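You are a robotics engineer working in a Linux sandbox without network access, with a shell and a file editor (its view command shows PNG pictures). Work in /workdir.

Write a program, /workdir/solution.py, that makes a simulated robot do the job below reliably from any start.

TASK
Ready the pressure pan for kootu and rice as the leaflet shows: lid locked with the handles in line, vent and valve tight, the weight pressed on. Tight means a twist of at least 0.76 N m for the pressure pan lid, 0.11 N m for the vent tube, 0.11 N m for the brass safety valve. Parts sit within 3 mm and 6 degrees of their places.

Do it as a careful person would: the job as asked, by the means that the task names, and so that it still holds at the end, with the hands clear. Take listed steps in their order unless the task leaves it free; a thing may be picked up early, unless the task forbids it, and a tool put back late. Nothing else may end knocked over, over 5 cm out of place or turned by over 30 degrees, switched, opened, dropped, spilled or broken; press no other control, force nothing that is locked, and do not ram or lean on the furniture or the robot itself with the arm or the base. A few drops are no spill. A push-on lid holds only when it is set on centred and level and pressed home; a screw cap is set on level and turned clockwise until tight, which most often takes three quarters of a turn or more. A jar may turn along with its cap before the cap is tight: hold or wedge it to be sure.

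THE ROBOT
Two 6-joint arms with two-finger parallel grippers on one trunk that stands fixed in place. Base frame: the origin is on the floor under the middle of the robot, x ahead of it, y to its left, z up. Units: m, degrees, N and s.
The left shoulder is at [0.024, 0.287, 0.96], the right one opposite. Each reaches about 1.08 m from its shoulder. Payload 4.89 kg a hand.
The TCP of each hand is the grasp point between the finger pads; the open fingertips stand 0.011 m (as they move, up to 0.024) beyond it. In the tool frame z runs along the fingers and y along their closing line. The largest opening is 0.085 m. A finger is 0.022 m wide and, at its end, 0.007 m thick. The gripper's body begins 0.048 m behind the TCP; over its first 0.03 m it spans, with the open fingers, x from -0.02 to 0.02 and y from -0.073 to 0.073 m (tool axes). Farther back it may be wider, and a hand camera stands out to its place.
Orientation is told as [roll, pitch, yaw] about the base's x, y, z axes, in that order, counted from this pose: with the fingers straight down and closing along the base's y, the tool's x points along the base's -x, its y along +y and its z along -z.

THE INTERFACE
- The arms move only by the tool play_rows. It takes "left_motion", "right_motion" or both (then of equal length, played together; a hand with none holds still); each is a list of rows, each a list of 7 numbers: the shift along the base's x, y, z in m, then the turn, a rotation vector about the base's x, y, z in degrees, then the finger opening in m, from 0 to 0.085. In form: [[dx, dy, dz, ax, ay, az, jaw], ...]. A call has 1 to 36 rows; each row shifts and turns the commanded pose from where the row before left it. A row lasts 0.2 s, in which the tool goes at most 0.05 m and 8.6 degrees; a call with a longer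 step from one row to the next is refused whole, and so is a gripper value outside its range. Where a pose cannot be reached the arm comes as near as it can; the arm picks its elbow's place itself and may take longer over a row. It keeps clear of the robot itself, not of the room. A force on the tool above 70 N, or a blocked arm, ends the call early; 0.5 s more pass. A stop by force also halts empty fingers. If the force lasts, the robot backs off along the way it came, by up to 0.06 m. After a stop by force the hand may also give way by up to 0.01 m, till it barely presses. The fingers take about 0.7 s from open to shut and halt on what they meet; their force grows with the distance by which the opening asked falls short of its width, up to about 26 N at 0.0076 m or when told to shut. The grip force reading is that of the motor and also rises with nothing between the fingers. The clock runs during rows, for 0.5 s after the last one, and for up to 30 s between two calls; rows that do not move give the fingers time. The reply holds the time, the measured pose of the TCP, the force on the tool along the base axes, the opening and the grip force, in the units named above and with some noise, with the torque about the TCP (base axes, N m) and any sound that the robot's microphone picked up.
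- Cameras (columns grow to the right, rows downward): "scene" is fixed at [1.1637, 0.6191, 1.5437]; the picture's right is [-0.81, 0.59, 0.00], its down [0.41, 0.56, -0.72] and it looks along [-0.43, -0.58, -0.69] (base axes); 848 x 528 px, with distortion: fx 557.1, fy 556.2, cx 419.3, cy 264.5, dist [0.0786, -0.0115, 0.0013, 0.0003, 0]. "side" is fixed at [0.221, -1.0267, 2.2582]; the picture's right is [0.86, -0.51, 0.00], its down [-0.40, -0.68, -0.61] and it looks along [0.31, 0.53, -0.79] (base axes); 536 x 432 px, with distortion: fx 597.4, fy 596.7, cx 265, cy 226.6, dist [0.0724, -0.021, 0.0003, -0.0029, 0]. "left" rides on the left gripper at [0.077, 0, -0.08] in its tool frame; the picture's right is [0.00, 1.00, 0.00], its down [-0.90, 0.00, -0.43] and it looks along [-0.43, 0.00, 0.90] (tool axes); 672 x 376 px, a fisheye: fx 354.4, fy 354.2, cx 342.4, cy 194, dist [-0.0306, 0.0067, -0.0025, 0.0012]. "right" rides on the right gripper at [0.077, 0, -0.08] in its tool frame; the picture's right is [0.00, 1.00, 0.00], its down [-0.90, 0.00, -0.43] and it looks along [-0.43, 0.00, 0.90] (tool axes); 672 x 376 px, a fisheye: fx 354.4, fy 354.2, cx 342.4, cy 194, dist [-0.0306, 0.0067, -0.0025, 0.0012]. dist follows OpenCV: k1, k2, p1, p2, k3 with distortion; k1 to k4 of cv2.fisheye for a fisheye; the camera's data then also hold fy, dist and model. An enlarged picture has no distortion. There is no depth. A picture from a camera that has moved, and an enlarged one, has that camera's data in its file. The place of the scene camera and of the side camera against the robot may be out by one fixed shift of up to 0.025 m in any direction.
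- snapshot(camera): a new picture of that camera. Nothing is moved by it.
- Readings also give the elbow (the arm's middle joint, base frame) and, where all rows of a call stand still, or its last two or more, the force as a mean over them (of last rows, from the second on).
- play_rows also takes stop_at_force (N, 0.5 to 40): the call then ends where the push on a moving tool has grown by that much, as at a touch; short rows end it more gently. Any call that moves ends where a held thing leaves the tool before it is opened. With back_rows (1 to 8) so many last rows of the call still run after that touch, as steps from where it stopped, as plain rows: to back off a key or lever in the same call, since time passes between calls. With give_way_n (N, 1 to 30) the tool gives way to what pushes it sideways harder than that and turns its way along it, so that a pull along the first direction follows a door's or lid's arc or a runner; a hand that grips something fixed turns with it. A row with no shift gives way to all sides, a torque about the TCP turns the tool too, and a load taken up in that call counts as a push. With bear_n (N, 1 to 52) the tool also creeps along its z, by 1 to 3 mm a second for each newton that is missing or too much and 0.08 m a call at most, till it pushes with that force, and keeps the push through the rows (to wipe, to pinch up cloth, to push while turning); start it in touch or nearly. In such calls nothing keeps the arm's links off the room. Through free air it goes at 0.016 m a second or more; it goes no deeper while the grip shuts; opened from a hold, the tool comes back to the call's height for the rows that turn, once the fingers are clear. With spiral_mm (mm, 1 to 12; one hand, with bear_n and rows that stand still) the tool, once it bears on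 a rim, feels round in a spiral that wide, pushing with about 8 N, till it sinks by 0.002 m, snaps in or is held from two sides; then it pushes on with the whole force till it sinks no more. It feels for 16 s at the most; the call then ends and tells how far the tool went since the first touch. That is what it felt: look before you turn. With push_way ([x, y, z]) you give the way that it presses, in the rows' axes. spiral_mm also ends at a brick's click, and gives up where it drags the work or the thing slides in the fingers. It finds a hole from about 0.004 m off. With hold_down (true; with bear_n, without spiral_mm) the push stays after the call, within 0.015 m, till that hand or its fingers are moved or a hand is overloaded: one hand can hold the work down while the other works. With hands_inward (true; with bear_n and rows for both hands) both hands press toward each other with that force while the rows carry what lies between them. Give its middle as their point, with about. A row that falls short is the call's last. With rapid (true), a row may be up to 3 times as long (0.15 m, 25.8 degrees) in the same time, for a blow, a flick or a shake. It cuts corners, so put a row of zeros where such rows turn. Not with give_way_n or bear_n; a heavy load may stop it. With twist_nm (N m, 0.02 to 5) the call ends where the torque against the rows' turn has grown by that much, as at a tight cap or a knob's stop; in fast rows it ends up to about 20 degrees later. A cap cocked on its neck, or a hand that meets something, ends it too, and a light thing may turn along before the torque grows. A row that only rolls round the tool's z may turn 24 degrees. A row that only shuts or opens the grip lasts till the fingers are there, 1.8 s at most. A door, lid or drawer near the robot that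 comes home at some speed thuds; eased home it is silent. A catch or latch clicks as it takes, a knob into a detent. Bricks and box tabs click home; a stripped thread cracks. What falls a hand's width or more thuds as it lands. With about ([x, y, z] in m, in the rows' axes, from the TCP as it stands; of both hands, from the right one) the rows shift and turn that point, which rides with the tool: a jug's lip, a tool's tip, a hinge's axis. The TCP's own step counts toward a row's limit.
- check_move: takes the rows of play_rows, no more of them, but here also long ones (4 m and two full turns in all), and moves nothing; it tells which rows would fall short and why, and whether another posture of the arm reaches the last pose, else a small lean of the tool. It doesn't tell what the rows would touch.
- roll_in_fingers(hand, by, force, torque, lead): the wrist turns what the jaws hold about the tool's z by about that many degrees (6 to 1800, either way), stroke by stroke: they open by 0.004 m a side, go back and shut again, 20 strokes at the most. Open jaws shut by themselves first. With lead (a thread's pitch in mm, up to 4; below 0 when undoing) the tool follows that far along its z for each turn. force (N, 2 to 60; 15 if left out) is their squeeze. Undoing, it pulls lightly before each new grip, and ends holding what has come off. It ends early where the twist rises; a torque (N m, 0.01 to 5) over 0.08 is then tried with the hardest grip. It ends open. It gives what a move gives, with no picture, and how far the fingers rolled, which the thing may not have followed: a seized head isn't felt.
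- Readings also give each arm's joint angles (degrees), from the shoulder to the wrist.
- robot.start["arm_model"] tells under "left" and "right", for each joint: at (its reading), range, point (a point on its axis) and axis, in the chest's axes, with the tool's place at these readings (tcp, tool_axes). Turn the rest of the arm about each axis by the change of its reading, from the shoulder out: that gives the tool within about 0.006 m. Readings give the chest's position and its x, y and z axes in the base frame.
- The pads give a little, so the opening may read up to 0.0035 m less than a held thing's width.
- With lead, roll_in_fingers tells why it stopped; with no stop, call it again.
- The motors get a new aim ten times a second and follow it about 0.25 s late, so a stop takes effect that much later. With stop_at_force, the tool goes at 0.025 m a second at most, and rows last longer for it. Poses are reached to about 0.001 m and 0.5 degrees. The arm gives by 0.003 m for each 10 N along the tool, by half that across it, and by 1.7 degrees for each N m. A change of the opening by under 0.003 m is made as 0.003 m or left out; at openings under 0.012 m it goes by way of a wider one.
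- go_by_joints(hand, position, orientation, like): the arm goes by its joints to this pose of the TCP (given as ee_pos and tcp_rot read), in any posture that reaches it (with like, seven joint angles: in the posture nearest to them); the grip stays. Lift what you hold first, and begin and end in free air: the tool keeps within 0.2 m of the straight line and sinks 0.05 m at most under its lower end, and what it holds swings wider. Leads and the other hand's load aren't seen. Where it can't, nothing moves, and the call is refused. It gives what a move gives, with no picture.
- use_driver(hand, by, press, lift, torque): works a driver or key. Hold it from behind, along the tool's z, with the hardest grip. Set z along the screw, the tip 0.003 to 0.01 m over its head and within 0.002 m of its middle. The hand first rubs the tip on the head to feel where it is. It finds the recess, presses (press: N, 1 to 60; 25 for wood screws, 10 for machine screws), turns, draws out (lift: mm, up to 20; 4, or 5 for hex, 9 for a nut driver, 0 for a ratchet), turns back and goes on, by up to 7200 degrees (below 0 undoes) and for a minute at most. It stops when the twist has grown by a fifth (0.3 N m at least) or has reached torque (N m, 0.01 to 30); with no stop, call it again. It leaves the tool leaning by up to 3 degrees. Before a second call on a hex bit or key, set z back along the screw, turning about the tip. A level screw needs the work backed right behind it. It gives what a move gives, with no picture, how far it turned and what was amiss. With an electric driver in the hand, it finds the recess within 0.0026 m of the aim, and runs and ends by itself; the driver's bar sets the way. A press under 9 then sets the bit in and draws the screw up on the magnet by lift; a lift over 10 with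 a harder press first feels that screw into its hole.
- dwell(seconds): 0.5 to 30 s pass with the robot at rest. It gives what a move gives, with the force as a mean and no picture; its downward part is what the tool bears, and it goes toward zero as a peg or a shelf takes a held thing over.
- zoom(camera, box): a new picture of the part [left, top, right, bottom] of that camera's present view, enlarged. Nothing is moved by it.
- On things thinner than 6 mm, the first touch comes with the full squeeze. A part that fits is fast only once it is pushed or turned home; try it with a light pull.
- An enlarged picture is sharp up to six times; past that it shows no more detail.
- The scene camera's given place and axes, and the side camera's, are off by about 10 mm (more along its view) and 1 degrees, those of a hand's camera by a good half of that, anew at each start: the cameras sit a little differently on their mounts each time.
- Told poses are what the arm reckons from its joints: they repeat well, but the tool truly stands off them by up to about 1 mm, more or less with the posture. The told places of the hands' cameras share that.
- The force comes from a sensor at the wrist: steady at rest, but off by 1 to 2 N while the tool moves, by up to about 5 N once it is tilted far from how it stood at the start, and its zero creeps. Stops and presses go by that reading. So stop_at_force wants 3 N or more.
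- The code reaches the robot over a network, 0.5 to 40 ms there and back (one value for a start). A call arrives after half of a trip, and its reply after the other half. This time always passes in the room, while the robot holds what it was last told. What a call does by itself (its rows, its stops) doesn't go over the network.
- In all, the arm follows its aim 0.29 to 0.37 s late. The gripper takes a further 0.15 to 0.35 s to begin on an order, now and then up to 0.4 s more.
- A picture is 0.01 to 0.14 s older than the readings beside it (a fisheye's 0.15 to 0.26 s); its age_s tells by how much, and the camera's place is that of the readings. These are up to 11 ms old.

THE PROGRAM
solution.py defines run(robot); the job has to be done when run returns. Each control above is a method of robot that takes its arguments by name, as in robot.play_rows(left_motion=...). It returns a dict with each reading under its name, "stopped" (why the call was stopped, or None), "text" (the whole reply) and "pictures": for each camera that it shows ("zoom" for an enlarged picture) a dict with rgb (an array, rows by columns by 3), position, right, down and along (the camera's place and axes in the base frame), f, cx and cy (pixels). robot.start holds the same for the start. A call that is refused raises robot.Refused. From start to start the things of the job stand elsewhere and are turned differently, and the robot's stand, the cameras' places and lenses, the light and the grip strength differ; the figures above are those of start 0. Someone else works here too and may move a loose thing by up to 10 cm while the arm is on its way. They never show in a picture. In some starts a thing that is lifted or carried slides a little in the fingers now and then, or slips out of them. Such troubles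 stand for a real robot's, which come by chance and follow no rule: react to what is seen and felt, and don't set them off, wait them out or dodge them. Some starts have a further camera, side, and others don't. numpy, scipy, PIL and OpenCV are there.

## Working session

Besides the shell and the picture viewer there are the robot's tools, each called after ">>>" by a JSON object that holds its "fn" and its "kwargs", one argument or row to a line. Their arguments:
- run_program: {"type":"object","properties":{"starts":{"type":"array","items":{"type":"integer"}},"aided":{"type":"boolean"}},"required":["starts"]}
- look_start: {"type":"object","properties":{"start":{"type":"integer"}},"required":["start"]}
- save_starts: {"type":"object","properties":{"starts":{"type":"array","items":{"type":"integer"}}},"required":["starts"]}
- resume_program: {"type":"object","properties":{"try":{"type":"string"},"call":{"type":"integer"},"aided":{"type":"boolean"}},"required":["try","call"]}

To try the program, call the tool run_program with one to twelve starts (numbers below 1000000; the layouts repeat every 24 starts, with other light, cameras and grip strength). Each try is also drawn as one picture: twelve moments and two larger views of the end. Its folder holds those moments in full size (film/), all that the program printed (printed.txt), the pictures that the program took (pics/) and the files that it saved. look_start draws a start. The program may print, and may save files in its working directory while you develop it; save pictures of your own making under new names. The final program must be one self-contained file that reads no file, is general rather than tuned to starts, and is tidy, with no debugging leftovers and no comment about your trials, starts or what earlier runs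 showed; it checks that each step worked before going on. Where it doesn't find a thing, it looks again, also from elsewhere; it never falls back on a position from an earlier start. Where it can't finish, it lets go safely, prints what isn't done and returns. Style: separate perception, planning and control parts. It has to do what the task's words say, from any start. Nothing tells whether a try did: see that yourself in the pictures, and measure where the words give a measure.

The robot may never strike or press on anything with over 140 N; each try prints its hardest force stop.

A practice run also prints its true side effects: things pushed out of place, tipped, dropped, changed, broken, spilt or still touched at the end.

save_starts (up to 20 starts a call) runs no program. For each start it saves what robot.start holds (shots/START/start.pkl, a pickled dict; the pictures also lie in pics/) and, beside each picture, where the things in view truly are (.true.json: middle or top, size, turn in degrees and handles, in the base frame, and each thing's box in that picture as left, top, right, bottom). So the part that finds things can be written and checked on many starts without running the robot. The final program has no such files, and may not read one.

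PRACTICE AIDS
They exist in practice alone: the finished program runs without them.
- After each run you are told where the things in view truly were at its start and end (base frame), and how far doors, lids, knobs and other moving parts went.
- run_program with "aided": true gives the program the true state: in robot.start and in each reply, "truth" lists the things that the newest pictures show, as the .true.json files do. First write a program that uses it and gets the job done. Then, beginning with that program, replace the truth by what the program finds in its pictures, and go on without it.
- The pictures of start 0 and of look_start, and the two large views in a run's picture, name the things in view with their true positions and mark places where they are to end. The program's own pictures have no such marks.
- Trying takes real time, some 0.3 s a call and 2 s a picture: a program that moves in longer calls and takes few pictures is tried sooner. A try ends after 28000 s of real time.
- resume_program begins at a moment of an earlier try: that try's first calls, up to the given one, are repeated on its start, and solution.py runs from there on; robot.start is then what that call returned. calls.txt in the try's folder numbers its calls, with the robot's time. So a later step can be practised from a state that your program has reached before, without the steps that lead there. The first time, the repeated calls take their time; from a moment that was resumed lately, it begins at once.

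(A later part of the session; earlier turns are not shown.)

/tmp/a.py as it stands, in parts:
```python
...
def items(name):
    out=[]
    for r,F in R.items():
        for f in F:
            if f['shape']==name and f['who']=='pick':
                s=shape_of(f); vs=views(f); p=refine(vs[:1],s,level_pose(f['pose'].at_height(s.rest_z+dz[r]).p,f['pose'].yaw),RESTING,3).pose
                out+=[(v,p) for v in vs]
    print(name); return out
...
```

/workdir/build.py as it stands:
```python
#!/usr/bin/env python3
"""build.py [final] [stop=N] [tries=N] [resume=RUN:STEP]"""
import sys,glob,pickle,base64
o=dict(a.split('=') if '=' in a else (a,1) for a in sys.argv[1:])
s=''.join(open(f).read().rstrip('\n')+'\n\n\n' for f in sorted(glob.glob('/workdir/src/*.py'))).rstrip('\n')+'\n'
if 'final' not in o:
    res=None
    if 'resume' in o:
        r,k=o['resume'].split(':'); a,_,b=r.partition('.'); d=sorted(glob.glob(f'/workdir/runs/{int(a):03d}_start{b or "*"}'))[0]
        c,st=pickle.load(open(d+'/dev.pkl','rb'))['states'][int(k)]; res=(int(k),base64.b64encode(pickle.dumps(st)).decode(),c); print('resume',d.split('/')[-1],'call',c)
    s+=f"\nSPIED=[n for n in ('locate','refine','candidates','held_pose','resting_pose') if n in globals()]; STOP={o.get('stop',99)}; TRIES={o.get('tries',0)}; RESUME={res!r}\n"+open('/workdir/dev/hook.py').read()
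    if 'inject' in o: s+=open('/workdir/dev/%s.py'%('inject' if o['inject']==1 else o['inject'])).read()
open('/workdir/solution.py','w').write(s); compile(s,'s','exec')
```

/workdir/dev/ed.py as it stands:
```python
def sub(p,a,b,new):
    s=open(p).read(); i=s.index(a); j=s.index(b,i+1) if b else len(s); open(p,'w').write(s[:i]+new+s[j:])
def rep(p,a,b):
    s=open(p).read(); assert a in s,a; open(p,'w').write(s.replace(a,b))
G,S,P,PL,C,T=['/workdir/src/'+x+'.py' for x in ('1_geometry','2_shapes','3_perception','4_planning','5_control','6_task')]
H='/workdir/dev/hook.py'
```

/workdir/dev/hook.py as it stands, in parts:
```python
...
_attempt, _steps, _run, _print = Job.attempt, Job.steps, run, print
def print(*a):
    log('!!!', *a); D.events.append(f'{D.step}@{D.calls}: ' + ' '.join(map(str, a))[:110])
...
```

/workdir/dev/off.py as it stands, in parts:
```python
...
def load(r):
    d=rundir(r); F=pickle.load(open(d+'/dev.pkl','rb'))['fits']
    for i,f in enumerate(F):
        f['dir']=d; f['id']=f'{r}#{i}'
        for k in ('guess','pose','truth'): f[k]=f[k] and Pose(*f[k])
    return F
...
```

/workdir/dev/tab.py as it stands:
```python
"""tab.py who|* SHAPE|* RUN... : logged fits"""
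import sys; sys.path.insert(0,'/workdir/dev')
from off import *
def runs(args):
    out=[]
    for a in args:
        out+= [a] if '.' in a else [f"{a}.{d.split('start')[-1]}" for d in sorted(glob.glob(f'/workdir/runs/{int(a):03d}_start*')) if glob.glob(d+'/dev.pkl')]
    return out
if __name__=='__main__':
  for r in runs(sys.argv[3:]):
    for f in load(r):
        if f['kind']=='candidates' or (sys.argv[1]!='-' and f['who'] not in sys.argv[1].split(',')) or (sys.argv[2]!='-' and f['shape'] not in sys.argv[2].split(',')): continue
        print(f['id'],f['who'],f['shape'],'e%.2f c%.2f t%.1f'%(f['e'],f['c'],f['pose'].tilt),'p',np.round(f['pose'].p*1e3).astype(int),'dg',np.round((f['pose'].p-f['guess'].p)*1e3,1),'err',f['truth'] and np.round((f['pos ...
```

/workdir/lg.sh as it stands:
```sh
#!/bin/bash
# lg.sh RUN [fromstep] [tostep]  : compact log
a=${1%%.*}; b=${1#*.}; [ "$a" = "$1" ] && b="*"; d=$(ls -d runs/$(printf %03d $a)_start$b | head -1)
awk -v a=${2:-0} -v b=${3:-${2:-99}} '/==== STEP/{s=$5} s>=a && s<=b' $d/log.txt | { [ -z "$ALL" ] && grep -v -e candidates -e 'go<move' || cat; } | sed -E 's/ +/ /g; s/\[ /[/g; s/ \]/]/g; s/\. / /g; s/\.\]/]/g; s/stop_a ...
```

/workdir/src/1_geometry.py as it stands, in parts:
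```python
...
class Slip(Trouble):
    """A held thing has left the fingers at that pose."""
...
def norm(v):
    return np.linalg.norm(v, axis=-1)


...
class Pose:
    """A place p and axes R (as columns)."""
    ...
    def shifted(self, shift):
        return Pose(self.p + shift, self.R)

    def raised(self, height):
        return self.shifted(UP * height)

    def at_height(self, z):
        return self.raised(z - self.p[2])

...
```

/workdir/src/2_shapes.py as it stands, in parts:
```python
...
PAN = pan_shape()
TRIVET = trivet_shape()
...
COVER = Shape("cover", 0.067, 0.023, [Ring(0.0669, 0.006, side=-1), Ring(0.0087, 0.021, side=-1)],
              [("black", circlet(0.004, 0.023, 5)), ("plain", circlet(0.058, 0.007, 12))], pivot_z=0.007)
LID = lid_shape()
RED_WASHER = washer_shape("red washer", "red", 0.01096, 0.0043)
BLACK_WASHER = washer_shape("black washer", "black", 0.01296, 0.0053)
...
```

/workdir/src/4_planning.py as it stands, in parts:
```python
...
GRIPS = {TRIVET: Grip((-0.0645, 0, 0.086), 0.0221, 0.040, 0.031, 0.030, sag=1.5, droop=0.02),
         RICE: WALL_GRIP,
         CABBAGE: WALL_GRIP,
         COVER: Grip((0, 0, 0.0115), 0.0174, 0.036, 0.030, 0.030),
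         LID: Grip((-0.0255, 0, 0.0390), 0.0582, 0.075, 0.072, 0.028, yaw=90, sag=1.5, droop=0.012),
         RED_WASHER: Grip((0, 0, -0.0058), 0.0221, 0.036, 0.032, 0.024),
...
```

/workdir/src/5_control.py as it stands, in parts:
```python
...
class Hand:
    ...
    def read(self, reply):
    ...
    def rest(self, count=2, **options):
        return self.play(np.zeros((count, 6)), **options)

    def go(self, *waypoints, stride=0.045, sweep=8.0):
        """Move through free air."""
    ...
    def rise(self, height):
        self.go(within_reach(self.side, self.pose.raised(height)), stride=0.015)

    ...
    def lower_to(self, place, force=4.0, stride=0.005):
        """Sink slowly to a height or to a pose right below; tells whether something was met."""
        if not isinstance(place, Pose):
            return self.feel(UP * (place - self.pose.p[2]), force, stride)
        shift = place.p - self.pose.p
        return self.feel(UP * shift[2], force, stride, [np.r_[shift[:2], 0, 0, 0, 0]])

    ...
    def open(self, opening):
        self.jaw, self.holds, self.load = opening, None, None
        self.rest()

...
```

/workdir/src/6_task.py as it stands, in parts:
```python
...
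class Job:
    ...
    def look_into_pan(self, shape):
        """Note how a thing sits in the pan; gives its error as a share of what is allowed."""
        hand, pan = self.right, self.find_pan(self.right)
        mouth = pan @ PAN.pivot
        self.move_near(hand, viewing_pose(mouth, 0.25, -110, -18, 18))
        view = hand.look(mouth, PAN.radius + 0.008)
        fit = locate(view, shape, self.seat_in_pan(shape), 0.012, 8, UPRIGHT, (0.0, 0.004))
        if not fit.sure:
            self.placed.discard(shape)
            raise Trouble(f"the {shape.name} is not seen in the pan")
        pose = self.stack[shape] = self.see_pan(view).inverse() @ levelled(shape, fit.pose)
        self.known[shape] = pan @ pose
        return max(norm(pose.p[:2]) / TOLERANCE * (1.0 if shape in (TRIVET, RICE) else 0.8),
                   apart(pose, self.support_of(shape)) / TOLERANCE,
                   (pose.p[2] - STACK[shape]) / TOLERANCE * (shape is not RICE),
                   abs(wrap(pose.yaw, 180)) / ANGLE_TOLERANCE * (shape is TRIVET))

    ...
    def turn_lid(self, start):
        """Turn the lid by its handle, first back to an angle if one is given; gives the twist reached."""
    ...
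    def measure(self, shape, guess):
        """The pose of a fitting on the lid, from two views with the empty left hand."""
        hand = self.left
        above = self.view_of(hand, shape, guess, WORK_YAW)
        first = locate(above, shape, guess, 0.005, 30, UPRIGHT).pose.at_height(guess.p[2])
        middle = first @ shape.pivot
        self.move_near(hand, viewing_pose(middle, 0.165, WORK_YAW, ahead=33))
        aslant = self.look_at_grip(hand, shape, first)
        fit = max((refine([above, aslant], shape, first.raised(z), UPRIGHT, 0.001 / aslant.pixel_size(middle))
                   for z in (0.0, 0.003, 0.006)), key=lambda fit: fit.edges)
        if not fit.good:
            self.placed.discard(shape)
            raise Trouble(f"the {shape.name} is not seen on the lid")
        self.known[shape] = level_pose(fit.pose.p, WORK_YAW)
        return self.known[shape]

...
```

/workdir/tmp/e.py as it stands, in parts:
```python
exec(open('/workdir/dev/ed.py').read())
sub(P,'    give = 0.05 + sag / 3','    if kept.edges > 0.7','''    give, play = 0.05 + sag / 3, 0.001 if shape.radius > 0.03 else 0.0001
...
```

View /workdir/tmp/a.png

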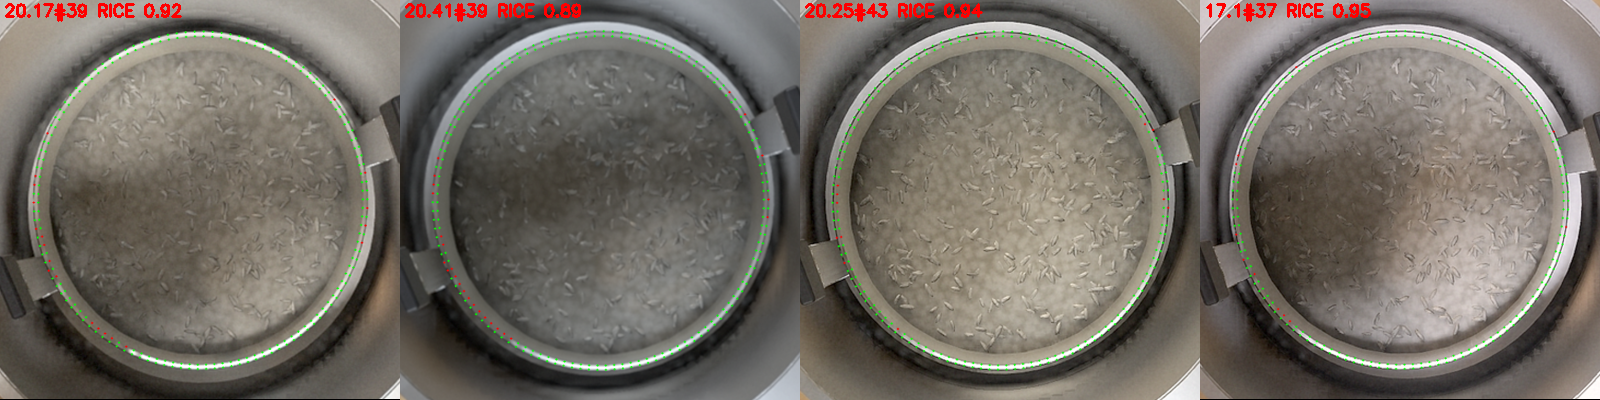

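```bash
cd /workdir && cat > dev/margins.py <<'E'
import sys; sys.path.insert(0,'dev')
from tab import *
import collections
res=collections.defaultdict(list)
for r in runs(sys.argv[1:]):
    for f in load(r):
        if f['truth'] and norm((f['pose'].p-f['truth'].p)[:2])>.03: continue
        if not f['truth'] and f['e']<.3: continue
        res[(f['who'],f['kind'],f['shape'])].append((f['e'],f['c'],f['id']))
for k,v in sorted(res.items()):
    if k[0]=='<genexpr>': continue
    e=sorted(v); c=sorted(v,key=lambda x:x[1])
    print(*k,len(v),'e',' '.join('%.2f'%x[0] for x in e[:3]),e[0][2],'med %.2f'%e[len(e)//2][0],'| c',' '.join('%.2f'%x[1] for x in c[:3]),c[0][2])
E
python3 dev/margins.py 17 18.1 18.13 18.16 20 | grep -e ^find -e ^survey -e ^get_r -e see_load -e put_w -e see_lid -e "pick locate"
```

```text
find locate BLACK_WASHER 10 e 0.95 0.96 0.96 17.15#104 med 0.97 | c 0.95 0.95 0.95 17.10#106
find locate CABBAGE 13 e 0.67 0.79 0.83 17.6#36 med 0.89 | c 0.67 0.70 0.71 18.16#55
find locate COVER 14 e 0.73 0.76 0.85 17.8#49 med 0.87 | c 0.92 0.92 0.92 17.1#53
find locate LID 15 e 0.58 0.62 0.63 17.6#73 med 0.65 | c 0.91 0.91 0.91 17.10#78
find locate PAN 164 e 0.47 0.69 0.70 17.14#17 med 0.80 | c 0.15 0.49 0.49 17.14#17
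find locate RED_WASHER 37 e 0.99 0.99 0.99 17.10#64 med 0.99 | c 0.95 0.95 0.95 17.10#64
find locate RICE 13 e 0.89 0.89 0.90 17.13#44 med 0.91 | c 0.93 0.93 0.93 17.1#31
find locate TRIVET 34 e 0.17 0.97 0.97 17.7#10 med 0.98 | c 0.31 0.89 0.89 17.7#10
find locate VALVE 10 e 0.67 0.75 0.77 17.9#122 med 0.79 | c 0.71 0.72 0.77 17.15#109
find locate VENT 9 e 0.95 0.96 0.97 17.6#95 med 0.97 | c 0.77 0.77 0.77 17.11#103
find locate WEIGHT 9 e 0.63 0.63 0.78 17.10#119 med 0.81 | c 0.94 0.95 0.95 17.7#141
find resting_pose BLACK_WASHER 4 e 0.91 0.95 0.96 20.23#128 med 0.96 | c 0.95 0.95 0.95 20.1#135
find resting_pose CABBAGE 4 e 0.86 0.88 0.88 20.1#45 med 0.88 | c 0.68 0.73 0.74 20.1#45
find resting_pose COVER 7 e 0.98 0.98 0.99 20.23#60 med 0.99 | c 0.92 0.92 0.92 20.1#69
find resting_pose LID 4 e 0.63 0.66 0.66 20.6#86 med 0.66 | c 0.91 0.91 0.91 20.1#107
find resting_pose PAN 58 e 0.66 0.72 0.74 20.17#19 med 0.81 | c 0.49 0.49 0.49 20.1#23
find resting_pose RED_WASHER 4 e 0.99 0.99 0.99 20.1#118 med 0.99 | c 0.95 0.95 0.95 20.1#118
find resting_pose RICE 8 e 0.73 0.82 0.86 20.41#42 med 0.91 | c 0.06 0.09 0.93 20.41#42
find resting_pose TRIVET 6 e 0.97 0.98 0.98 20.41#23 med 0.98 | c 0.89 0.89 0.89 20.1#27
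find resting_pose VALVE 4 e 0.76 0.77 0.81 20.1#140 med 0.81 | c 0.77 0.82 0.83 20.1#140
find resting_pose VENT 4 e 0.97 0.97 0.98 20.23#116 med 0.98 | c 0.77 0.83 0.85 20.23#116
find resting_pose WEIGHT 4 e 0.63 0.84 0.86 20.25#137 med 0.86 | c 0.95 0.95 0.95 20.23#141
find_pan refine PAN 100 e 0.74 0.74 0.75 18.13#28 med 0.80 | c 0.49 0.49 0.49 18.1#25
get_ready locate RED_WASHER 96 e 0.60 0.65 0.72 17.10#68 med 0.90 | c 0.95 0.95 0.95 17.10#65
get_ready locate TRIVET 114 e 0.91 0.92 0.92 20.41#14 med 0.97 | c 0.49 0.49 0.49 17.11#14
pick locate BLACK_WASHER 4 e 0.91 0.95 0.96 20.25#126 med 0.96 | c 0.95 0.95 0.95 20.1#137
pick locate CABBAGE 7 e 0.73 0.75 0.76 18.13#59 med 0.79 | c 0.63 0.65 0.66 18.16#57
pick locate COVER 8 e 0.96 0.97 0.97 20.23#62 med 0.97 | c 0.91 0.91 0.91 20.23#62
pick locate LID 8 e 0.57 0.61 0.69 18.1#123 med 0.72 | c 0.77 0.95 0.95 18.16#102
pick locate RED_WASHER 16 e 0.90 0.90 0.93 20.23#113 med 0.96 | c 0.95 0.95 0.95 18.13#123
pick locate RICE 9 e 0.73 0.76 0.77 20.1#38 med 0.83 | c 0.93 0.93 0.93 18.1#50
pick locate TRIVET 10 e 0.85 0.85 0.86 18.1#30 med 0.87 | c 0.88 0.88 0.89 20.23#25
pick locate VALVE 4 e 0.80 0.81 0.82 20.6#121 med 0.82 | c 0.72 0.76 0.93 20.6#121
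pick locate VENT 4 e 0.87 0.88 0.88 20.25#114 med 0.88 | c 0.44 0.45 0.59 20.1#125
pick locate WEIGHT 4 e 0.77 0.77 0.78 20.25#139 med 0.78 | c 0.94 0.95 0.95 20.25#139
put_washer locate BLACK_WASHER 13 e 0.83 0.84 0.84 20.6#118 med 0.87 | c 0.76 0.83 0.83 17.11#119
put_washer locate RED_WASHER 13 e 0.82 0.85 0.85 17.10#93 med 0.88 | c 0.95 0.95 0.95 17.10#93
see_lid locate LID 54 e 0.58 0.58 0.61 18.1#132 med 0.68 | c 0.71 0.78 0.79 20.23#105
see_load held_pose BLACK_WASHER 16 e 0.77 0.77 0.89 17.7#121 med 0.98 | c 0.22 0.23 0.25 20.6#117
see_load held_pose CABBAGE 17 e 0.66 0.67 0.68 17.6#39 med 0.74 | c 0.55 0.63 0.65 18.16#58
see_load held_pose COVER 28 e 0.67 0.70 0.72 17.10#47 med 0.79 | c 0.73 0.79 0.85 18.16#67
see_load held_pose LID 17 e 0.45 0.50 0.52 17.14#88 med 0.58 | c 0.17 0.20 0.42 18.16#103
see_load held_pose RED_WASHER 13 e 0.96 0.96 0.97 20.6#100 med 0.98 | c 0.94 0.94 0.94 17.15#90
see_load held_pose RICE 19 e 0.65 0.69 0.71 20.41#35 med 0.74 | c 0.87 0.91 0.91 20.23#35
see_load held_pose TRIVET 20 e 0.56 0.57 0.59 17.7#37 med 0.66 | c 0.88 0.88 0.88 17.1#26
see_load held_pose VALVE 13 e 0.67 0.71 0.71 17.7#136 med 0.73 | c 0.76 0.79 0.79 17.15#112
see_load held_pose VENT 13 e 0.46 0.57 0.69 20.23#119 med 0.76 | c 0.03 0.04 0.04 17.15#95
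see_load held_pose WEIGHT 13 e 0.60 0.62 0.62 17.10#122 med 0.69 | c 0.39 0.40 0.41 20.6#130
survey candidates BLACK_WASHER 16 e 0.93 0.97 0.99 18.1#104 med 0.99 | c 0.94 0.95 0.95 17.7#75
survey candidates CABBAGE 31 e 0.26 0.28 0.28 20.6#5 med 0.63 | c 0.64 0.64 0.65 18.13#5
survey candidates COVER 22 e 0.62 0.80 0.81 17.1#51 med 0.89 | c 0.48 0.48 0.88 17.11#17
survey candidates LID 17 e 0.50 0.54 0.55 17.13#71 med 0.58 | c 0.74 0.75 0.76 18.13#91
survey candidates PAN 21 e 0.24 0.53 0.67 17.14#9 med 0.81 | c 0.35 0.48 0.48 20.25#19
survey candidates RED_WASHER 36 e 0.07 0.07 0.09 18.16#80 med 0.99 | c 0.09 0.10 0.12 20.1#87
survey candidates RICE 55 e 0.32 0.41 0.41 20.41#101 med 0.57 | c 0.78 0.82 0.87 20.41#101
survey candidates TRIVET 20 e 0.93 0.93 0.93 20.41#0 med 0.94 | c 0.67 0.88 0.91 20.23#0
survey candidates VALVE 16 e 0.59 0.61 0.63 17.15#63 med 0.69 | c 0.66 0.69 0.71 17.9#63
survey candidates VENT 16 e 0.48 0.50 0.51 17.14#62 med 0.58 | c 0.70 0.72 0.72 18.13#95
survey candidates WEIGHT 17 e 0.45 0.46 0.48 17.9#65 med 0.66 | c 0.75 0.79 0.81 17.10#63
```

```bash
cd /workdir && python3 - <<'E'
exec(open('dev/ed.py').read())
rep(T,'''        if not fit.sure:
            self.placed.discard(shape)''','''        if not fit.good:
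            self.placed.discard(shape)''')
E
cat > dev/inject.py <<'E'

# ---------------------------------------------------------------- DEV: own misplacements, to try the corrections
_pick = Job.pick
class I: done = set()
LID_START = 22.0
def pick(self, h, shape):
    k = int(self.robot.start['left_ee_pos'][0] * 1e4) % 2
    shift = {TRIVET: [(0, .05), (-.04, 0)], COVER: [(0, -.055), (0.0, -.075)], LID: [(0, .07), (0.03, 0)], RED_WASHER: [(.03, 0), (-.005, .034)], BLACK_WASHER: [(.03, 0), (.028, .02)]}.get(shape)
    if shift and shape not in I.done:
        I.done.add(shape); _pick(self, h, shape)
        h.go(h.pose.shifted([*shift[k], 0]))
        h.lower_to(h.pose.p[2] - (0.015 if shape.small else 0.026), 4, 0.002); s = Slip(shape, h.pose @ h.load); h.open(GRIPS[shape].opening)
        raise s
    _pick(self, h, shape)
Job.pick = pick
E
./build.py inject stop=13
```

```text
(no output)
```

>>> {"fn": "run_program", "kwargs": {
  "starts": [18,19,20,21],
  "aided": true
}}

```text
start 18: the program ran to its end; ended at 596 s after 270 calls; force stops 0; side effects: none; picture: runs/021_start18/film.png
truly, at the start (base frame, m): pressure pan middle [0.759, -0.017, 0.796], turned 178.0 degrees; lifting trivet middle [0.653, -0.233, 0.794], turned -89.0 degrees; rice pan middle [0.647, -0.431, 0.766], turned -89.0 degrees; cabbage pan middle [0.827, -0.248, 0.766], turned -89.0 degrees; flat pan cover middle [0.82, -0.428, 0.755], turned -89.0 degrees; red washer middle [0.638, 0.446, 0.754], turned -90.0 degrees; black washer middle [0.638, 0.306, 0.754], turned -90.0 degrees; pressure pan lid middle [0.798, 0.306, 0.769], turned -90.0 degrees; vent tube middle [0.638, 0.376, 0.765], turned -90.0 degrees; brass safety valve middle [0.638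, 0.236, 0.752], turned -90.0 degrees; small whistle weight middle [0.638, 0.166, 0.767], turned -90.0 degrees; teal tray middle [0.748, 0.306, 0.748], turned -90.0 degrees; teal tray middle [0.733, -0.33, 0.746], turned -89.0 degrees
truly, at the end (base frame, m): pressure pan middle [0.755, -0.013, 0.796], turned 177.0 degrees; lifting trivet middle [0.823, -0.016, 0.795], turned -3.0 degrees; rice pan middle [0.822, -0.017, 0.774], turned -92.0 degrees; cabbage pan middle [0.824, -0.016, 0.813], turned -93.0 degrees; flat pan cover middle [0.823, -0.017, 0.841], turned -92.0 degrees; red washer middle [0.638, 0.446, 0.754], turned -90.0 degrees; black washer middle [0.638, 0.306, 0.754], turned -90.0 degrees; pressure pan lid middle [0.832, 0.307, 0.773], turned -90.0 degrees; vent tube middle [0.638, 0.376, 0.765], turned -90.0 degrees; brass safety valve middle [0.638, 0.236, 0.752], turned -90.0 degrees; small whistle weight middle [0.638, 0.166, 0.767], turned -90.0 degrees; teal tray middle [0.733, -0.33, 0.746], turned -89.0 degrees; teal tray middle [0.748, 0.306, 0.748], turned -90.0 degrees
2@42: Trouble: the trivet slipped out of the fingers.
5@112: Trouble: the cover slipped out of the fingers.
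8@181: Trouble: the lid slipped out of the fingers.
8@196: Trouble: the lid caught on its way down.
8@217: Trouble: the lid caught on its way down.
8@237: Trouble: the lid caught on its way down.
8@258: Trouble: the lid caught on its way down.
8@270: Stopped, since the lid caught on its way down. Not done: the lid set on; the lid locked; the red washer on its | calls 270 pics 70 1074s

start 19: the program ran to its end; ended at 673 s after 290 calls; force stops 0; side effects: none; picture: runs/021_start19/film.png
truly, at the start (base frame, m): pressure pan middle [0.797, 0.007, 0.796], turned 176.0 degrees; lifting trivet middle [0.713, -0.223, 0.794], turned -89.0 degrees; rice pan middle [0.706, -0.421, 0.766], turned -89.0 degrees; cabbage pan middle [0.886, -0.238, 0.766], turned -89.0 degrees; flat pan cover middle [0.879, -0.419, 0.755], turned -89.0 degrees; red washer middle [0.676, 0.466, 0.754], turned -87.0 degrees; black washer middle [0.683, 0.326, 0.754], turned -87.0 degrees; pressure pan lid middle [0.842, 0.334, 0.769], turned -87.0 degrees; vent tube middle [0.679, 0.396, 0.765], turned -87.0 degrees; brass safety valve middle [0.686, 0.256, 0.752], turned -87.0 degrees; small whistle weight middle [0.689, 0.186, 0.767], turned -87.0 degrees; teal tray middle [0.792, -0.32, 0.746], turned -89.0 degrees; teal tray middle [0.792, 0.331, 0.748], turned -87.0 degrees
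truly, at the end (base frame, m): pressure pan middle [0.797, 0.01, 0.796], turned 175.0 degrees; lifting trivet middle [0.864, 0.004, 0.795], turned -6.0 degrees; rice pan middle [0.864, 0.004, 0.774], turned -96.0 degrees; cabbage pan middle [0.865, 0.005, 0.813], turned -95.0 degrees; flat pan cover middle [0.864, 0.005, 0.841], turned -95.0 degrees; red washer middle [0.676, 0.466, 0.754], turned -87.0 degrees; black washer middle [0.683, 0.326, 0.754], turned -87.0 degrees; pressure pan lid middle [0.846, 0.408, 0.771], turned -86.0 degrees; vent tube middle [0.679, 0.396, 0.765], turned -87.0 degrees; brass safety valve middle [0.686, 0.256, 0.752], turned -87.0 degrees; small whistle weight middle [0.689, 0.186, 0.767], turned -87.0 degrees
2@50: Trouble: the trivet slipped out of the fingers.
5@142: Trouble: the cover slipped out of the fingers.
8@199: Trouble: the lid slipped out of the fingers.
8@214: Trouble: the lid caught on its way down.
8@235: Trouble: the lid caught on its way down.
8@256: Trouble: the lid caught on its way down.
8@277: Trouble: the lid caught on its way down.
8@290: Stopped, since the lid caught on its way down. Not done: the lid set on; the lid locked; the red washer on its | calls 290 pics 76 1177s

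start 20: the program ran to its end; ended at 650 s after 283 calls; force stops 0; side effects: none; picture: runs/021_start20/film.png
truly, at the start (base frame, m): pressure pan middle [0.807, 0.044, 0.796], turned 179.0 degrees; lifting trivet middle [0.725, -0.172, 0.794], turned -93.0 degrees; rice pan middle [0.704, -0.369, 0.766], turned -93.0 degrees; cabbage pan middle [0.897, -0.2, 0.766], turned -93.0 degrees; flat pan cover middle [0.877, -0.379, 0.755], turned -93.0 degrees; red washer middle [0.687, 0.505, 0.754], turned -90.0 degrees; black washer middle [0.687, 0.365, 0.754], turned -90.0 degrees; pressure pan lid middle [0.847, 0.366, 0.769], turned -90.0 degrees; vent tube middle [0.687, 0.435, 0.765], turned -90.0 degrees; brass safety valve middle [0.687, 0.295, 0.752], turned -90.0 degrees; small whistle weight middle [0.687, 0.225, 0.767], turned -90.0 degrees; teal tray middle [0.797, 0.365, 0.748], turned -90.0 degrees; teal tray middle [0.797, -0.274, 0.746], turned -93.0 degrees
truly, at the end (base frame, m): pressure pan middle [0.806, 0.046, 0.796], turned 178.0 degrees; lifting trivet middle [0.873, 0.043, 0.795], turned 177.0 degrees; rice pan middle [0.873, 0.044, 0.774], turned -97.0 degrees; cabbage pan middle [0.875, 0.044, 0.813], turned -97.0 degrees; flat pan cover middle [0.875, 0.044, 0.841], turned -96.0 degrees; red washer middle [0.687, 0.505, 0.754], turned -90.0 degrees; black washer middle [0.687, 0.365, 0.754], turned -90.0 degrees; pressure pan lid middle [0.851, 0.439, 0.771], turned -89.0 degrees; vent tube middle [0.687, 0.435, 0.765], turned -90.0 degrees; brass safety valve middle [0.687, 0.295, 0.752], turned -90.0 degrees; small whistle weight middle [0.687, 0.225, 0.767], turned -90.0 degrees
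2@42: Trouble: the trivet slipped out of the fingers.
5@134: Trouble: the cover slipped out of the fingers.
8@191: Trouble: the lid slipped out of the fingers.
8@206: Trouble: the lid caught on its way down.
8@227: Trouble: the lid caught on its way down.
8@248: Trouble: the lid caught on its way down.
8@269: Trouble: the lid caught on its way down.
8@283: Stopped, since the lid caught on its way down. Not done: the lid set on; the lid locked; the red washer on its | calls 283 pics 72 1106s

start 21: the program ran to its end; ended at 625 s after 272 calls; force stops 0; side effects: none; picture: runs/021_start21/film.png
truly, at the start (base frame, m): pressure pan middle [0.862, 0.0, 0.796], turned -180.0 degrees; lifting trivet middle [0.762, -0.238, 0.794], turned -86.0 degrees; rice pan middle [0.766, -0.436, 0.766], turned -86.0 degrees; cabbage pan middle [0.936, -0.244, 0.766], turned -86.0 degrees; flat pan cover middle [0.938, -0.424, 0.755], turned -86.0 degrees; red washer middle [0.726, 0.462, 0.754], turned -86.0 degrees; black washer middle [0.736, 0.322, 0.754], turned -86.0 degrees; pressure pan lid middle [0.896, 0.334, 0.769], turned -86.0 degrees; vent tube middle [0.731, 0.392, 0.765], turned -86.0 degrees; brass safety valve middle [0.741, 0.253, 0.752], turned -86.0 degrees; small whistle weight middle [0.746, 0.183, 0.767], turned -86.0 degrees; teal tray middle [0.846, -0.33, 0.746], turned -86.0 degrees
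truly, at the end (base frame, m): pressure pan middle [0.862, 0.004, 0.796], turned 179.0 degrees; lifting trivet middle [0.93, 0.003, 0.795], turned -1.0 degrees; rice pan middle [0.929, 0.005, 0.774], turned -88.0 degrees; cabbage pan middle [0.929, 0.005, 0.813], turned -86.0 degrees; flat pan cover middle [0.929, 0.004, 0.841], turned -86.0 degrees; red washer middle [0.726, 0.462, 0.754], turned -86.0 degrees; black washer middle [0.736, 0.323, 0.754], turned -86.0 degrees; pressure pan lid middle [0.899, 0.407, 0.771], turned -86.0 degrees; vent tube middle [0.731, 0.393, 0.765], turned -86.0 degrees; brass safety valve middle [0.741, 0.253, 0.752], turned -86.0 degrees; small whistle weight middle [0.746, 0.183, 0.767], turned -86.0 degrees
2@48: Trouble: the trivet slipped out of the fingers.
5@122: Trouble: the cover slipped out of the fingers.
8@180: Trouble: the lid slipped out of the fingers.
8@195: Trouble: the lid caught on its way down.
8@216: Trouble: the lid caught on its way down.
8@237: Trouble: the lid caught on its way down.
8@258: Trouble: the lid caught on its way down.
8@272: Stopped, since the lid caught on its way down. Not done: the lid set on; the lid locked; the red washer on its | calls 272 pics 73 1126s
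```

```bash
cd /workdir && python3 dev/tab.py find TRIVET,COVER,LID 21 | awk '$4>"e0.3" && $6>"t0.9"' | cut -c1-120 | awk '{k=substr($1,1,5) $3} !s[k]++'; ./lg.sh 21.18 8 8 | sed -n '17,30p' | cut -c1-200
cat > dev/inject.py <<'E'

# ---------------------------------------------------------------- DEV: own misplacements, to try the corrections
_pick, _lock = Job.pick, Job.lock_lid
class I: done = set()
def pick(self, h, shape):
    k = int(self.known[PAN].p[0] > .8)
    shift = {LID: [(0, .07), (0.03, 0)], RED_WASHER: [(.03, 0), (-.005, .034)], BLACK_WASHER: [(.03, 0), (.028, .02)]}.get(shape)
    if shift and shape not in I.done:
        I.done.add(shape); _pick(self, h, shape)
        h.go(h.pose.shifted([*shift[k], 0]))
        h.lower_to(h.pose.p[2] - (0.015 if shape.small else 0.026), 4, 0.002); s = Slip(shape, h.pose @ h.load); h.open(GRIPS[shape].opening)
        raise s
    _pick(self, h, shape)
def lock_lid(self):
    if 'l' not in I.done:
        I.done.add('l'); self.turn_lid(38)
    _lock(self)
Job.pick, Job.lock_lid = pick, lock_lid
E
./build.py inject stop=13 resume=21.18:8
```

```text
21.18#28 find TRIVET e0.97 c0.89 t4.0 p [ 611 -232  749] dg [-2.6  1.4  5. ] err [-3.4  0.3  0. ]
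21.18#60 find COVER e0.98 c0.92 t5.7 p [ 820 -504  751] dg [ 0.2 -0.7  6.6] err [ 0.9 -1.4  0.1]
21.18#101 find LID e0.68 c0.91 t2.5 p [831 371 748] dg [2.  0.1 4.2] err [1.5 0.1 0.2]
21.19#74 find COVER e0.97 c0.92 t4.5 p [ 878 -474  750] dg [-1.4 -0.9  6.2] err [-0.  -0.3  1.7]
21.19#111 find LID e0.63 c0.91 t2.7 p [839 471 749] dg [-0.8  1.9  4.8] err [0.4 1.3 2.8]
21.20#28 find TRIVET e0.97 c0.89 t4.5 p [ 726 -116  750] dg [0.2 6.4 6.1] err [1.5 4.1 1.1]
21.20#68 find COVER e0.98 c0.92 t4.5 p [ 878 -434  750] dg [ 0.3 -1.1  5.6] err [1.2 0.1 1.1]
21.20#105 find LID e0.74 c0.91 t2.6 p [848 502 748] dg [0.7 2.  3.9] err [0.  1.8 1.9]
21.21#106 find LID e0.66 c0.91 t2.3 p [892 470 749] dg [0.1 1.6 5.5] err [0.9 1.8 3.5]
[186 403s] #101 resting_pose LID 056_zoom [830.5 370.6 748.2] y-90.4 t2.5 e0.68 c0.91 dg [2 0.1 4.2] err [1.5 0.1 0.2] -0.4 5.0s
[188 410s] #102 refine LID 057_left [830.3 370.5 749] y-90.6 t2.5 e0.62 c0.95 dg [-0.2 -0.1 0.8] err [1.3 0 1] -0.6 0.2s
[188 410s] #103 locate LID 057_left [830.6 370.4 749.4] y-90.7 t2.5 e0.64 c0.95 dg [0.2 -0.1 0.4] err [1.6 -0.1 1.4] -0.7 0.2s
[189 412s] L lower_to<grasp {sf: 4.0} [828.1 396.8 807.5] [-0.3 -2.4 -0.6] w75.2 F [1.1 0.2 -0.2] 
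[190 414s] L shut<grasp [828 396.7 807.7] [-0.4 -2.5 -0.4] w58.4 F [0.9 0.2 0.1] => LID[829 371.5 748] y-90 t3
[191 416s] L go<rise [827.4 396.7 832] [-0.3 -2.6 -0.4] w58.4 F [1.1 -0.1 -4.7] => LID[829 371.5 772] y-90 t3
[193 421s] #104 held_pose LID 058_left [781 -9.9 868.4] y-161.3 t0.2 e0.67 c0.92 dg [-0.2 0.8 1.2] err [-0 0.1 4.4] -0.3 1.6s
[194 423s] L go<set_down [806 -3.7 926.4] [-0.3 0.1 -71.4] w58.4 F [1.1 0 -3.9] => LID[782 -12 867] y-161 t0
[195 425s] L lower_to<set_down {sf: 5.0} [806.5 -4 911.7] [-0.3 0.1 -71.4] w58.4 F [0.9 -0.3 -3.8] => LID[782 -12 852] y-161 t0
[196 426s] L lower_to<set_down {sf: 4.0} [805.4 -3.2 911.3] [-0.4 0.1 -71.4] w58.4 F [0.8 -0.2 -3] {stopped: touch} => LID[781 -11 852] y-161 t0
[196 426s] !!! Trouble: the lid caught on its way down.
[197 428s] L go<rise [806.1 -3.2 940.9] [-0.3 0.1 -71.4] w58.4 F [1.3 -0.5 -4.5] => LID[782 -11 881] y-161 t0
[199 434s] L go<set_down [829.8 396.7 831.5] [-0.8 -2.5 -0.8] w58.4 F [0.8 0.1 -5] => LID[830 371.5 773] y-90 t3
[200 436s] L lower_to<set_down {sf: 5.0} [828.8 397.4 815.7] [-0.8 -2.5 -0.8] w58.4 F [1.1 -0.9 -4.1] => LID[829 371.5 757] y-90 t3
resume 021_start18 call 169
```

>>> {"fn": "resume_program", "kwargs": {
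  "try": "021_start18",
  "call": 169,
  "aided": true
}}

```text
start 18: the program ran to its end; ended at 747 s after 212 calls; force stops 0; side effects: none; picture: runs/022_start18/film.png
truly, at the start (base frame, m): pressure pan middle [0.759, -0.017, 0.796], turned 178.0 degrees; lifting trivet middle [0.653, -0.233, 0.794], turned -89.0 degrees; rice pan middle [0.647, -0.431, 0.766], turned -89.0 degrees; cabbage pan middle [0.827, -0.248, 0.766], turned -89.0 degrees; flat pan cover middle [0.82, -0.428, 0.755], turned -89.0 degrees; red washer middle [0.638, 0.446, 0.754], turned -90.0 degrees; black washer middle [0.638, 0.306, 0.754], turned -90.0 degrees; pressure pan lid middle [0.798, 0.306, 0.769], turned -90.0 degrees; vent tube middle [0.638, 0.376, 0.765], turned -90.0 degrees; brass safety valve middle [0.638, 0.236, 0.752], turned -90.0 degrees; small whistle weight middle [0.638, 0.166, 0.767], turned -90.0 degrees; teal tray middle [0.748, 0.306, 0.748], turned -90.0 degrees; teal tray middle [0.733, -0.33, 0.746], turned -89.0 degrees
truly, at the end (base frame, m): pressure pan middle [0.754, -0.013, 0.796], turned 178.0 degrees; lifting trivet middle [0.822, -0.016, 0.795], turned -3.0 degrees; rice pan middle [0.821, -0.017, 0.774], turned -92.0 degrees; cabbage pan middle [0.822, -0.016, 0.813], turned -93.0 degrees; flat pan cover middle [0.822, -0.016, 0.841], turned -92.0 degrees; red washer middle [0.667, 0.449, 0.745], turned -88.0 degrees; black washer middle [0.642, 0.306, 0.754], turned -91.0 degrees; pressure pan lid middle [0.756, -0.013, 0.87], turned 178.0 degrees; vent tube middle [0.642, 0.376, 0.765], turned -91.0 degrees; brass safety valve middle [0.641, 0.236, 0.752], turned -91.0 degrees; small whistle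 weight middle [0.64, 0.166, 0.767], turned -91.0 degrees; teal tray middle [0.733, -0.33, 0.746], turned -89.0 degrees; teal tray middle [0.751, 0.304, 0.748], turned -91.0 degrees
8@183: Trouble: the lid slipped out of the fingers.
9@309: The lid is locked with 1.43 N m, 1.4 degrees off the line.
10@323: Trouble: the red washer slipped out of the fingers.
10@334: Trouble: the left hand felt nothing under it.
10@345: Trouble: the fingers met something on the way to the red washer.
10@357: Trouble: the fingers missed the red washer.
10@371: Trouble: the fingers missed the red washer.
10@381: Stopped, since the fingers missed the red washer. Not done: the red washer on its stud; the vent tube tight; t | calls 381 pics 33 1028s
```

```bash
cd /workdir && ./lg.sh 22 9 9 | grep locate | cut -c1-120;  ./lg.sh 22 10 10 | grep -v -e STUD -e "go<rise" -e recover -e "locate RED" -e resting | sed -E 's/(BLACK_WASHER|VENT|VALVE|WEIGHT)\[[^]]*\] y-?[0-9]+ t[0-9]+//g' | cut -c1-200 | tail -22
```

```text
[253 516s] #12 locate LID 011_zoom [780 -10 845.2] y169.2 t0.5 e0.65 c0.91 dg [1.3 1.8 1.4] err [0.5 -0.8 0.2] -0.8 2.1s
[264 538s] #13 locate LID 012_zoom [779.5 -9.6 845.1] y169.7 t0.3 e0.67 c0.91 dg [0.1 1.7 0.8] err [-0 -0.4 0.1] -0.3 2.
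[309 616s] #14 locate LID 013_zoom [778.9 -9.5 845.3] y178.0 t0.1 e0.67 c0.91 dg [-0.3 1.7 0.7] err [0.5 0.8 0.3] 1.0 2.
[334 660s] L lower_to<touch_down {sf: 3} [670.5 445.7 766.9] [0.1 0.2 15.2] w36.4 F [-0.1 -0.7 2.6] 
[334 660s] !!! Trouble: the left hand felt nothing under it.
[343 675s] #34 refine RED_WASHER 025_zoom [669.6 445.3 745.1] y90.0 t0.0 e0.96 c0.95 dg [0.1 -0 0.6] err [0.6 0.3 1.1] -0.0 0.1s
[344 677s] L lower_to<grasp {sf: 4.0} [670 445.2 774.6] [0 0.1 89.8] w35.7 F [1 -0.4 -0.6] {stopped: touch} 
[345 678s] L lower_to<touch_down {sf: 3} [670.2 445.5 772.8] [0 0.1 89.9] w35.7 F [1.3 -0.3 0.1] {stopped: touch} 
[345 678s] !!! Trouble: the fingers met something on the way to the red washer.
[354 694s] #41 refine RED_WASHER 029_zoom [668.8 444.9 745.5] y45.0 t0.1 e0.99 c0.95 dg [-0 -0 1] err [-0.2 -0.1 1.5] -0.0 0.2s
[355 696s] L lower_to<grasp {sf: 4.0} [668.4 445 772.4] [-0.2 -0.1 45.1] w36.4 F [0.4 -0.8 0.6] 
[356 698s] L lower_to<touch_down {sf: 3} [668.5 444.9 766.7] [-0.1 -0.1 45.1] w36.4 F [0.8 -0.5 0.7] {stopped: touch} 
[357 700s] L shut<grasp [668.6 444.8 769.8] [-0.2 -0.2 45.1] w0.0 F [-0.2 -1.3 5.8] => COVER[778 -11 830] y-92 t0 RED_WASHER[669 446 744] y-88 t0    
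[357 700s] !!! Trouble: the fingers missed the red washer.
[368 721s] #48 refine RED_WASHER 033_zoom [666.2 448.9 745.5] y-30.0 t0.0 e0.99 c0.95 dg [-0 -0 1] err [0.2 -0.1 1.5] -0.0 0.1s
[369 722s] L lower_to<grasp {sf: 4.0} [666.3 448.8 772.9] [0.1 -0.3 -30] w36.4 F [1.4 -1.2 0.4] => CABBAGE[778 -11 791] y-93 t0 LID[776.4 -10.4 845] y177 t0
[370 725s] L lower_to<touch_down {sf: 3} [666.1 448.8 766.7] [0.1 -0.3 -30] w36.4 F [1.8 -0.3 0.8] {stopped: touch} 
[371 727s] L shut<grasp [666.1 448.5 769.9] [0.1 -0.3 -30] w0.0 F [0.4 -1.2 5.5] => RED_WASHER[667 450 744] y-88 t0    
[371 727s] !!! Trouble: the fingers missed the red washer.
[376 737s] R go<slide_pan [595.9 -5.8 834.5] [-0.2 -69.9 -2.3] w31.5 F [-7.2 1.9 -0.8] => PAN[819.6 -14.3 740] y178 t0 TRIVET[821 -15 745] y-3 t0 RICE[820 -16 752] y-92 t0 CABBAGE[821 -16 791] y-93 t0
[377 738s] R go<slide_pan [597.4 -6.4 834.5] [-0.1 -69.8 -2.4] w31.5 F [-9.2 2.5 -0.8] => PAN[820.6 -15.3 740] y178 t0 TRIVET[822 -16 745] y-3 t0 RICE[821 -17 752] y-92 t0 CABBAGE[822 -16 791] y-93 t0
[378 740s] R open<slide_pan [597.4 -6.4 834.5] [-0.1 -69.8 -2.4] w60.5 F [-2.6 1 -0.9] 
[379 742s] R go<slide_pan [600.4 -7.4 924.1] [-0.2 -69.8 -3] w60.5 F [-2.9 0.9 -0.9] 
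[380 743s] R go<slide_pan [597.7 -6 924.4] [-0.2 -69.8 -2.5] w60.5 F [-2.2 0.7 -0.8] 
[381 747s] !!! Stopped, since the fingers missed the red washer Not done: the red washer on its stud; the vent tube tight; the black washer on its stud; the safety valve tight; the weight pressed on; 
```

```bash
cd /workdir && cat > dev/exp.py <<'E'

def run(robot):
    h = Hand(robot, 'left'); h.jaw = 0.036
    h.pose0 = h.pose
    for push in (12, 25, 40):
        h.go(h.pose0.raised(0.02))
        r = robot.snapshot(camera='left'); t = [x for x in r['truth'] if x['name'] == 'red washer'][0]
        h.jaw = 0.03
        h.go(Pose([*t['centre'][:2], .772], h.pose0.R))
        h.rest(5, bear_n=push); z = h.pose.p[2]
        h.jaw = 0.0185; h.rest(6, bear_n=push)
        _print(push, t['centre'], z, h.pose.p[2], h.width, h.force)
        h.rise(0.02); _print(h.width, [x['centre'] for x in robot.snapshot(camera='left')['truth'] if x['name'] == 'red washer'])
        h.go(h.pose.at_height(.77)); h.open(0.036)
E
./build.py inject=exp
```

```text
(no output)
```

>>> {"fn": "resume_program", "kwargs": {
  "try": "022_start18",
  "call": 355,
  "aided": true
}}

```text
start 18: the program crashed; ended at 714 s after 16 calls; force stops 0; side effects: small cooker is still touched; picture: runs/023_start18/film.png
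truly, at the start (base frame, m): pressure pan middle [0.759, -0.017, 0.796], turned 178.0 degrees; lifting trivet middle [0.653, -0.233, 0.794], turned -89.0 degrees; rice pan middle [0.647, -0.431, 0.766], turned -89.0 degrees; cabbage pan middle [0.827, -0.248, 0.766], turned -89.0 degrees; flat pan cover middle [0.82, -0.428, 0.755], turned -89.0 degrees; red washer middle [0.638, 0.446, 0.754], turned -90.0 degrees; black washer middle [0.638, 0.306, 0.754], turned -90.0 degrees; pressure pan lid middle [0.798, 0.306, 0.769], turned -90.0 degrees; vent tube middle [0.638, 0.376, 0.765], turned -90.0 degrees; brass safety valve middle [0.638, 0.236, 0.752], turned -90.0 degrees; small whistle weight middle [0.638, 0.166, 0.767], turned -90.0 degrees; teal tray middle [0.748, 0.306, 0.748], turned -90.0 degrees; teal tray middle [0.733, -0.33, 0.746], turned -89.0 degrees
truly, at the end (base frame, m): pressure pan middle [0.71, -0.007, 0.796], turned 177.0 degrees; lifting trivet middle [0.778, -0.01, 0.795], turned -3.0 degrees; rice pan middle [0.777, -0.011, 0.774], turned -92.0 degrees; cabbage pan middle [0.778, -0.01, 0.813], turned -93.0 degrees; flat pan cover middle [0.778, -0.011, 0.841], turned -92.0 degrees; red washer middle [0.67, 0.446, 0.745], turned -90.0 degrees; black washer middle [0.642, 0.304, 0.754], turned -91.0 degrees; pressure pan lid middle [0.712, -0.007, 0.87], turned 177.0 degrees; vent tube middle [0.643, 0.374, 0.765], turned -91.0 degrees; brass safety valve middle [0.641, 0.234, 0.752], turned -91.0 degrees; small whistle weight middle [0.64, 0.164, 0.767], turned -91.0 degrees; teal tray middle [0.752, 0.302, 0.748], turned -91.0 degrees; teal tray middle [0.733, -0.33, 0.746], turned -89.0 degrees
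12 [0.669, 0.445, 0.745] 0.7672 0.77 0.0189 [-0.1 -0.6 13.3]
0.0189 [[0.67, 0.445, 0.745]]
25 [0.67, 0.445, 0.745] 0.7657 0.7699 0.0168 [-4.8  1.9 26.4]
Traceback (most recent call last):
  File "solution.py", line 1745, in run
    h.rise(0.02); _print(h.width, [x['centre'] for x in robot.snapshot(camera='left')['truth'] if x['name'] == 'red washer'])
    ~~~~~~^^^^^^
  File "solution.py", line 956, in rise
    self.go(within_reach(self.side, self.pose.raised(height)), stride=0.015)
    ~~~~~~~^^^^^^^^^^^^^^^^^^^^^^^^^^^^^^^^^^^^^^^^^^^^^^^^^^^^^^^^^^^^^^^^^
  File "solution.py", line 944, in go
    raise Trouble(f"the {self.side} hand did not get there ({stopped or 'out of reach'})")
<run_path>.Trouble: the left hand did not get there (stopped in row 2 (left hand): the held thing left the tool; the commanded pose is now the measured one)
```

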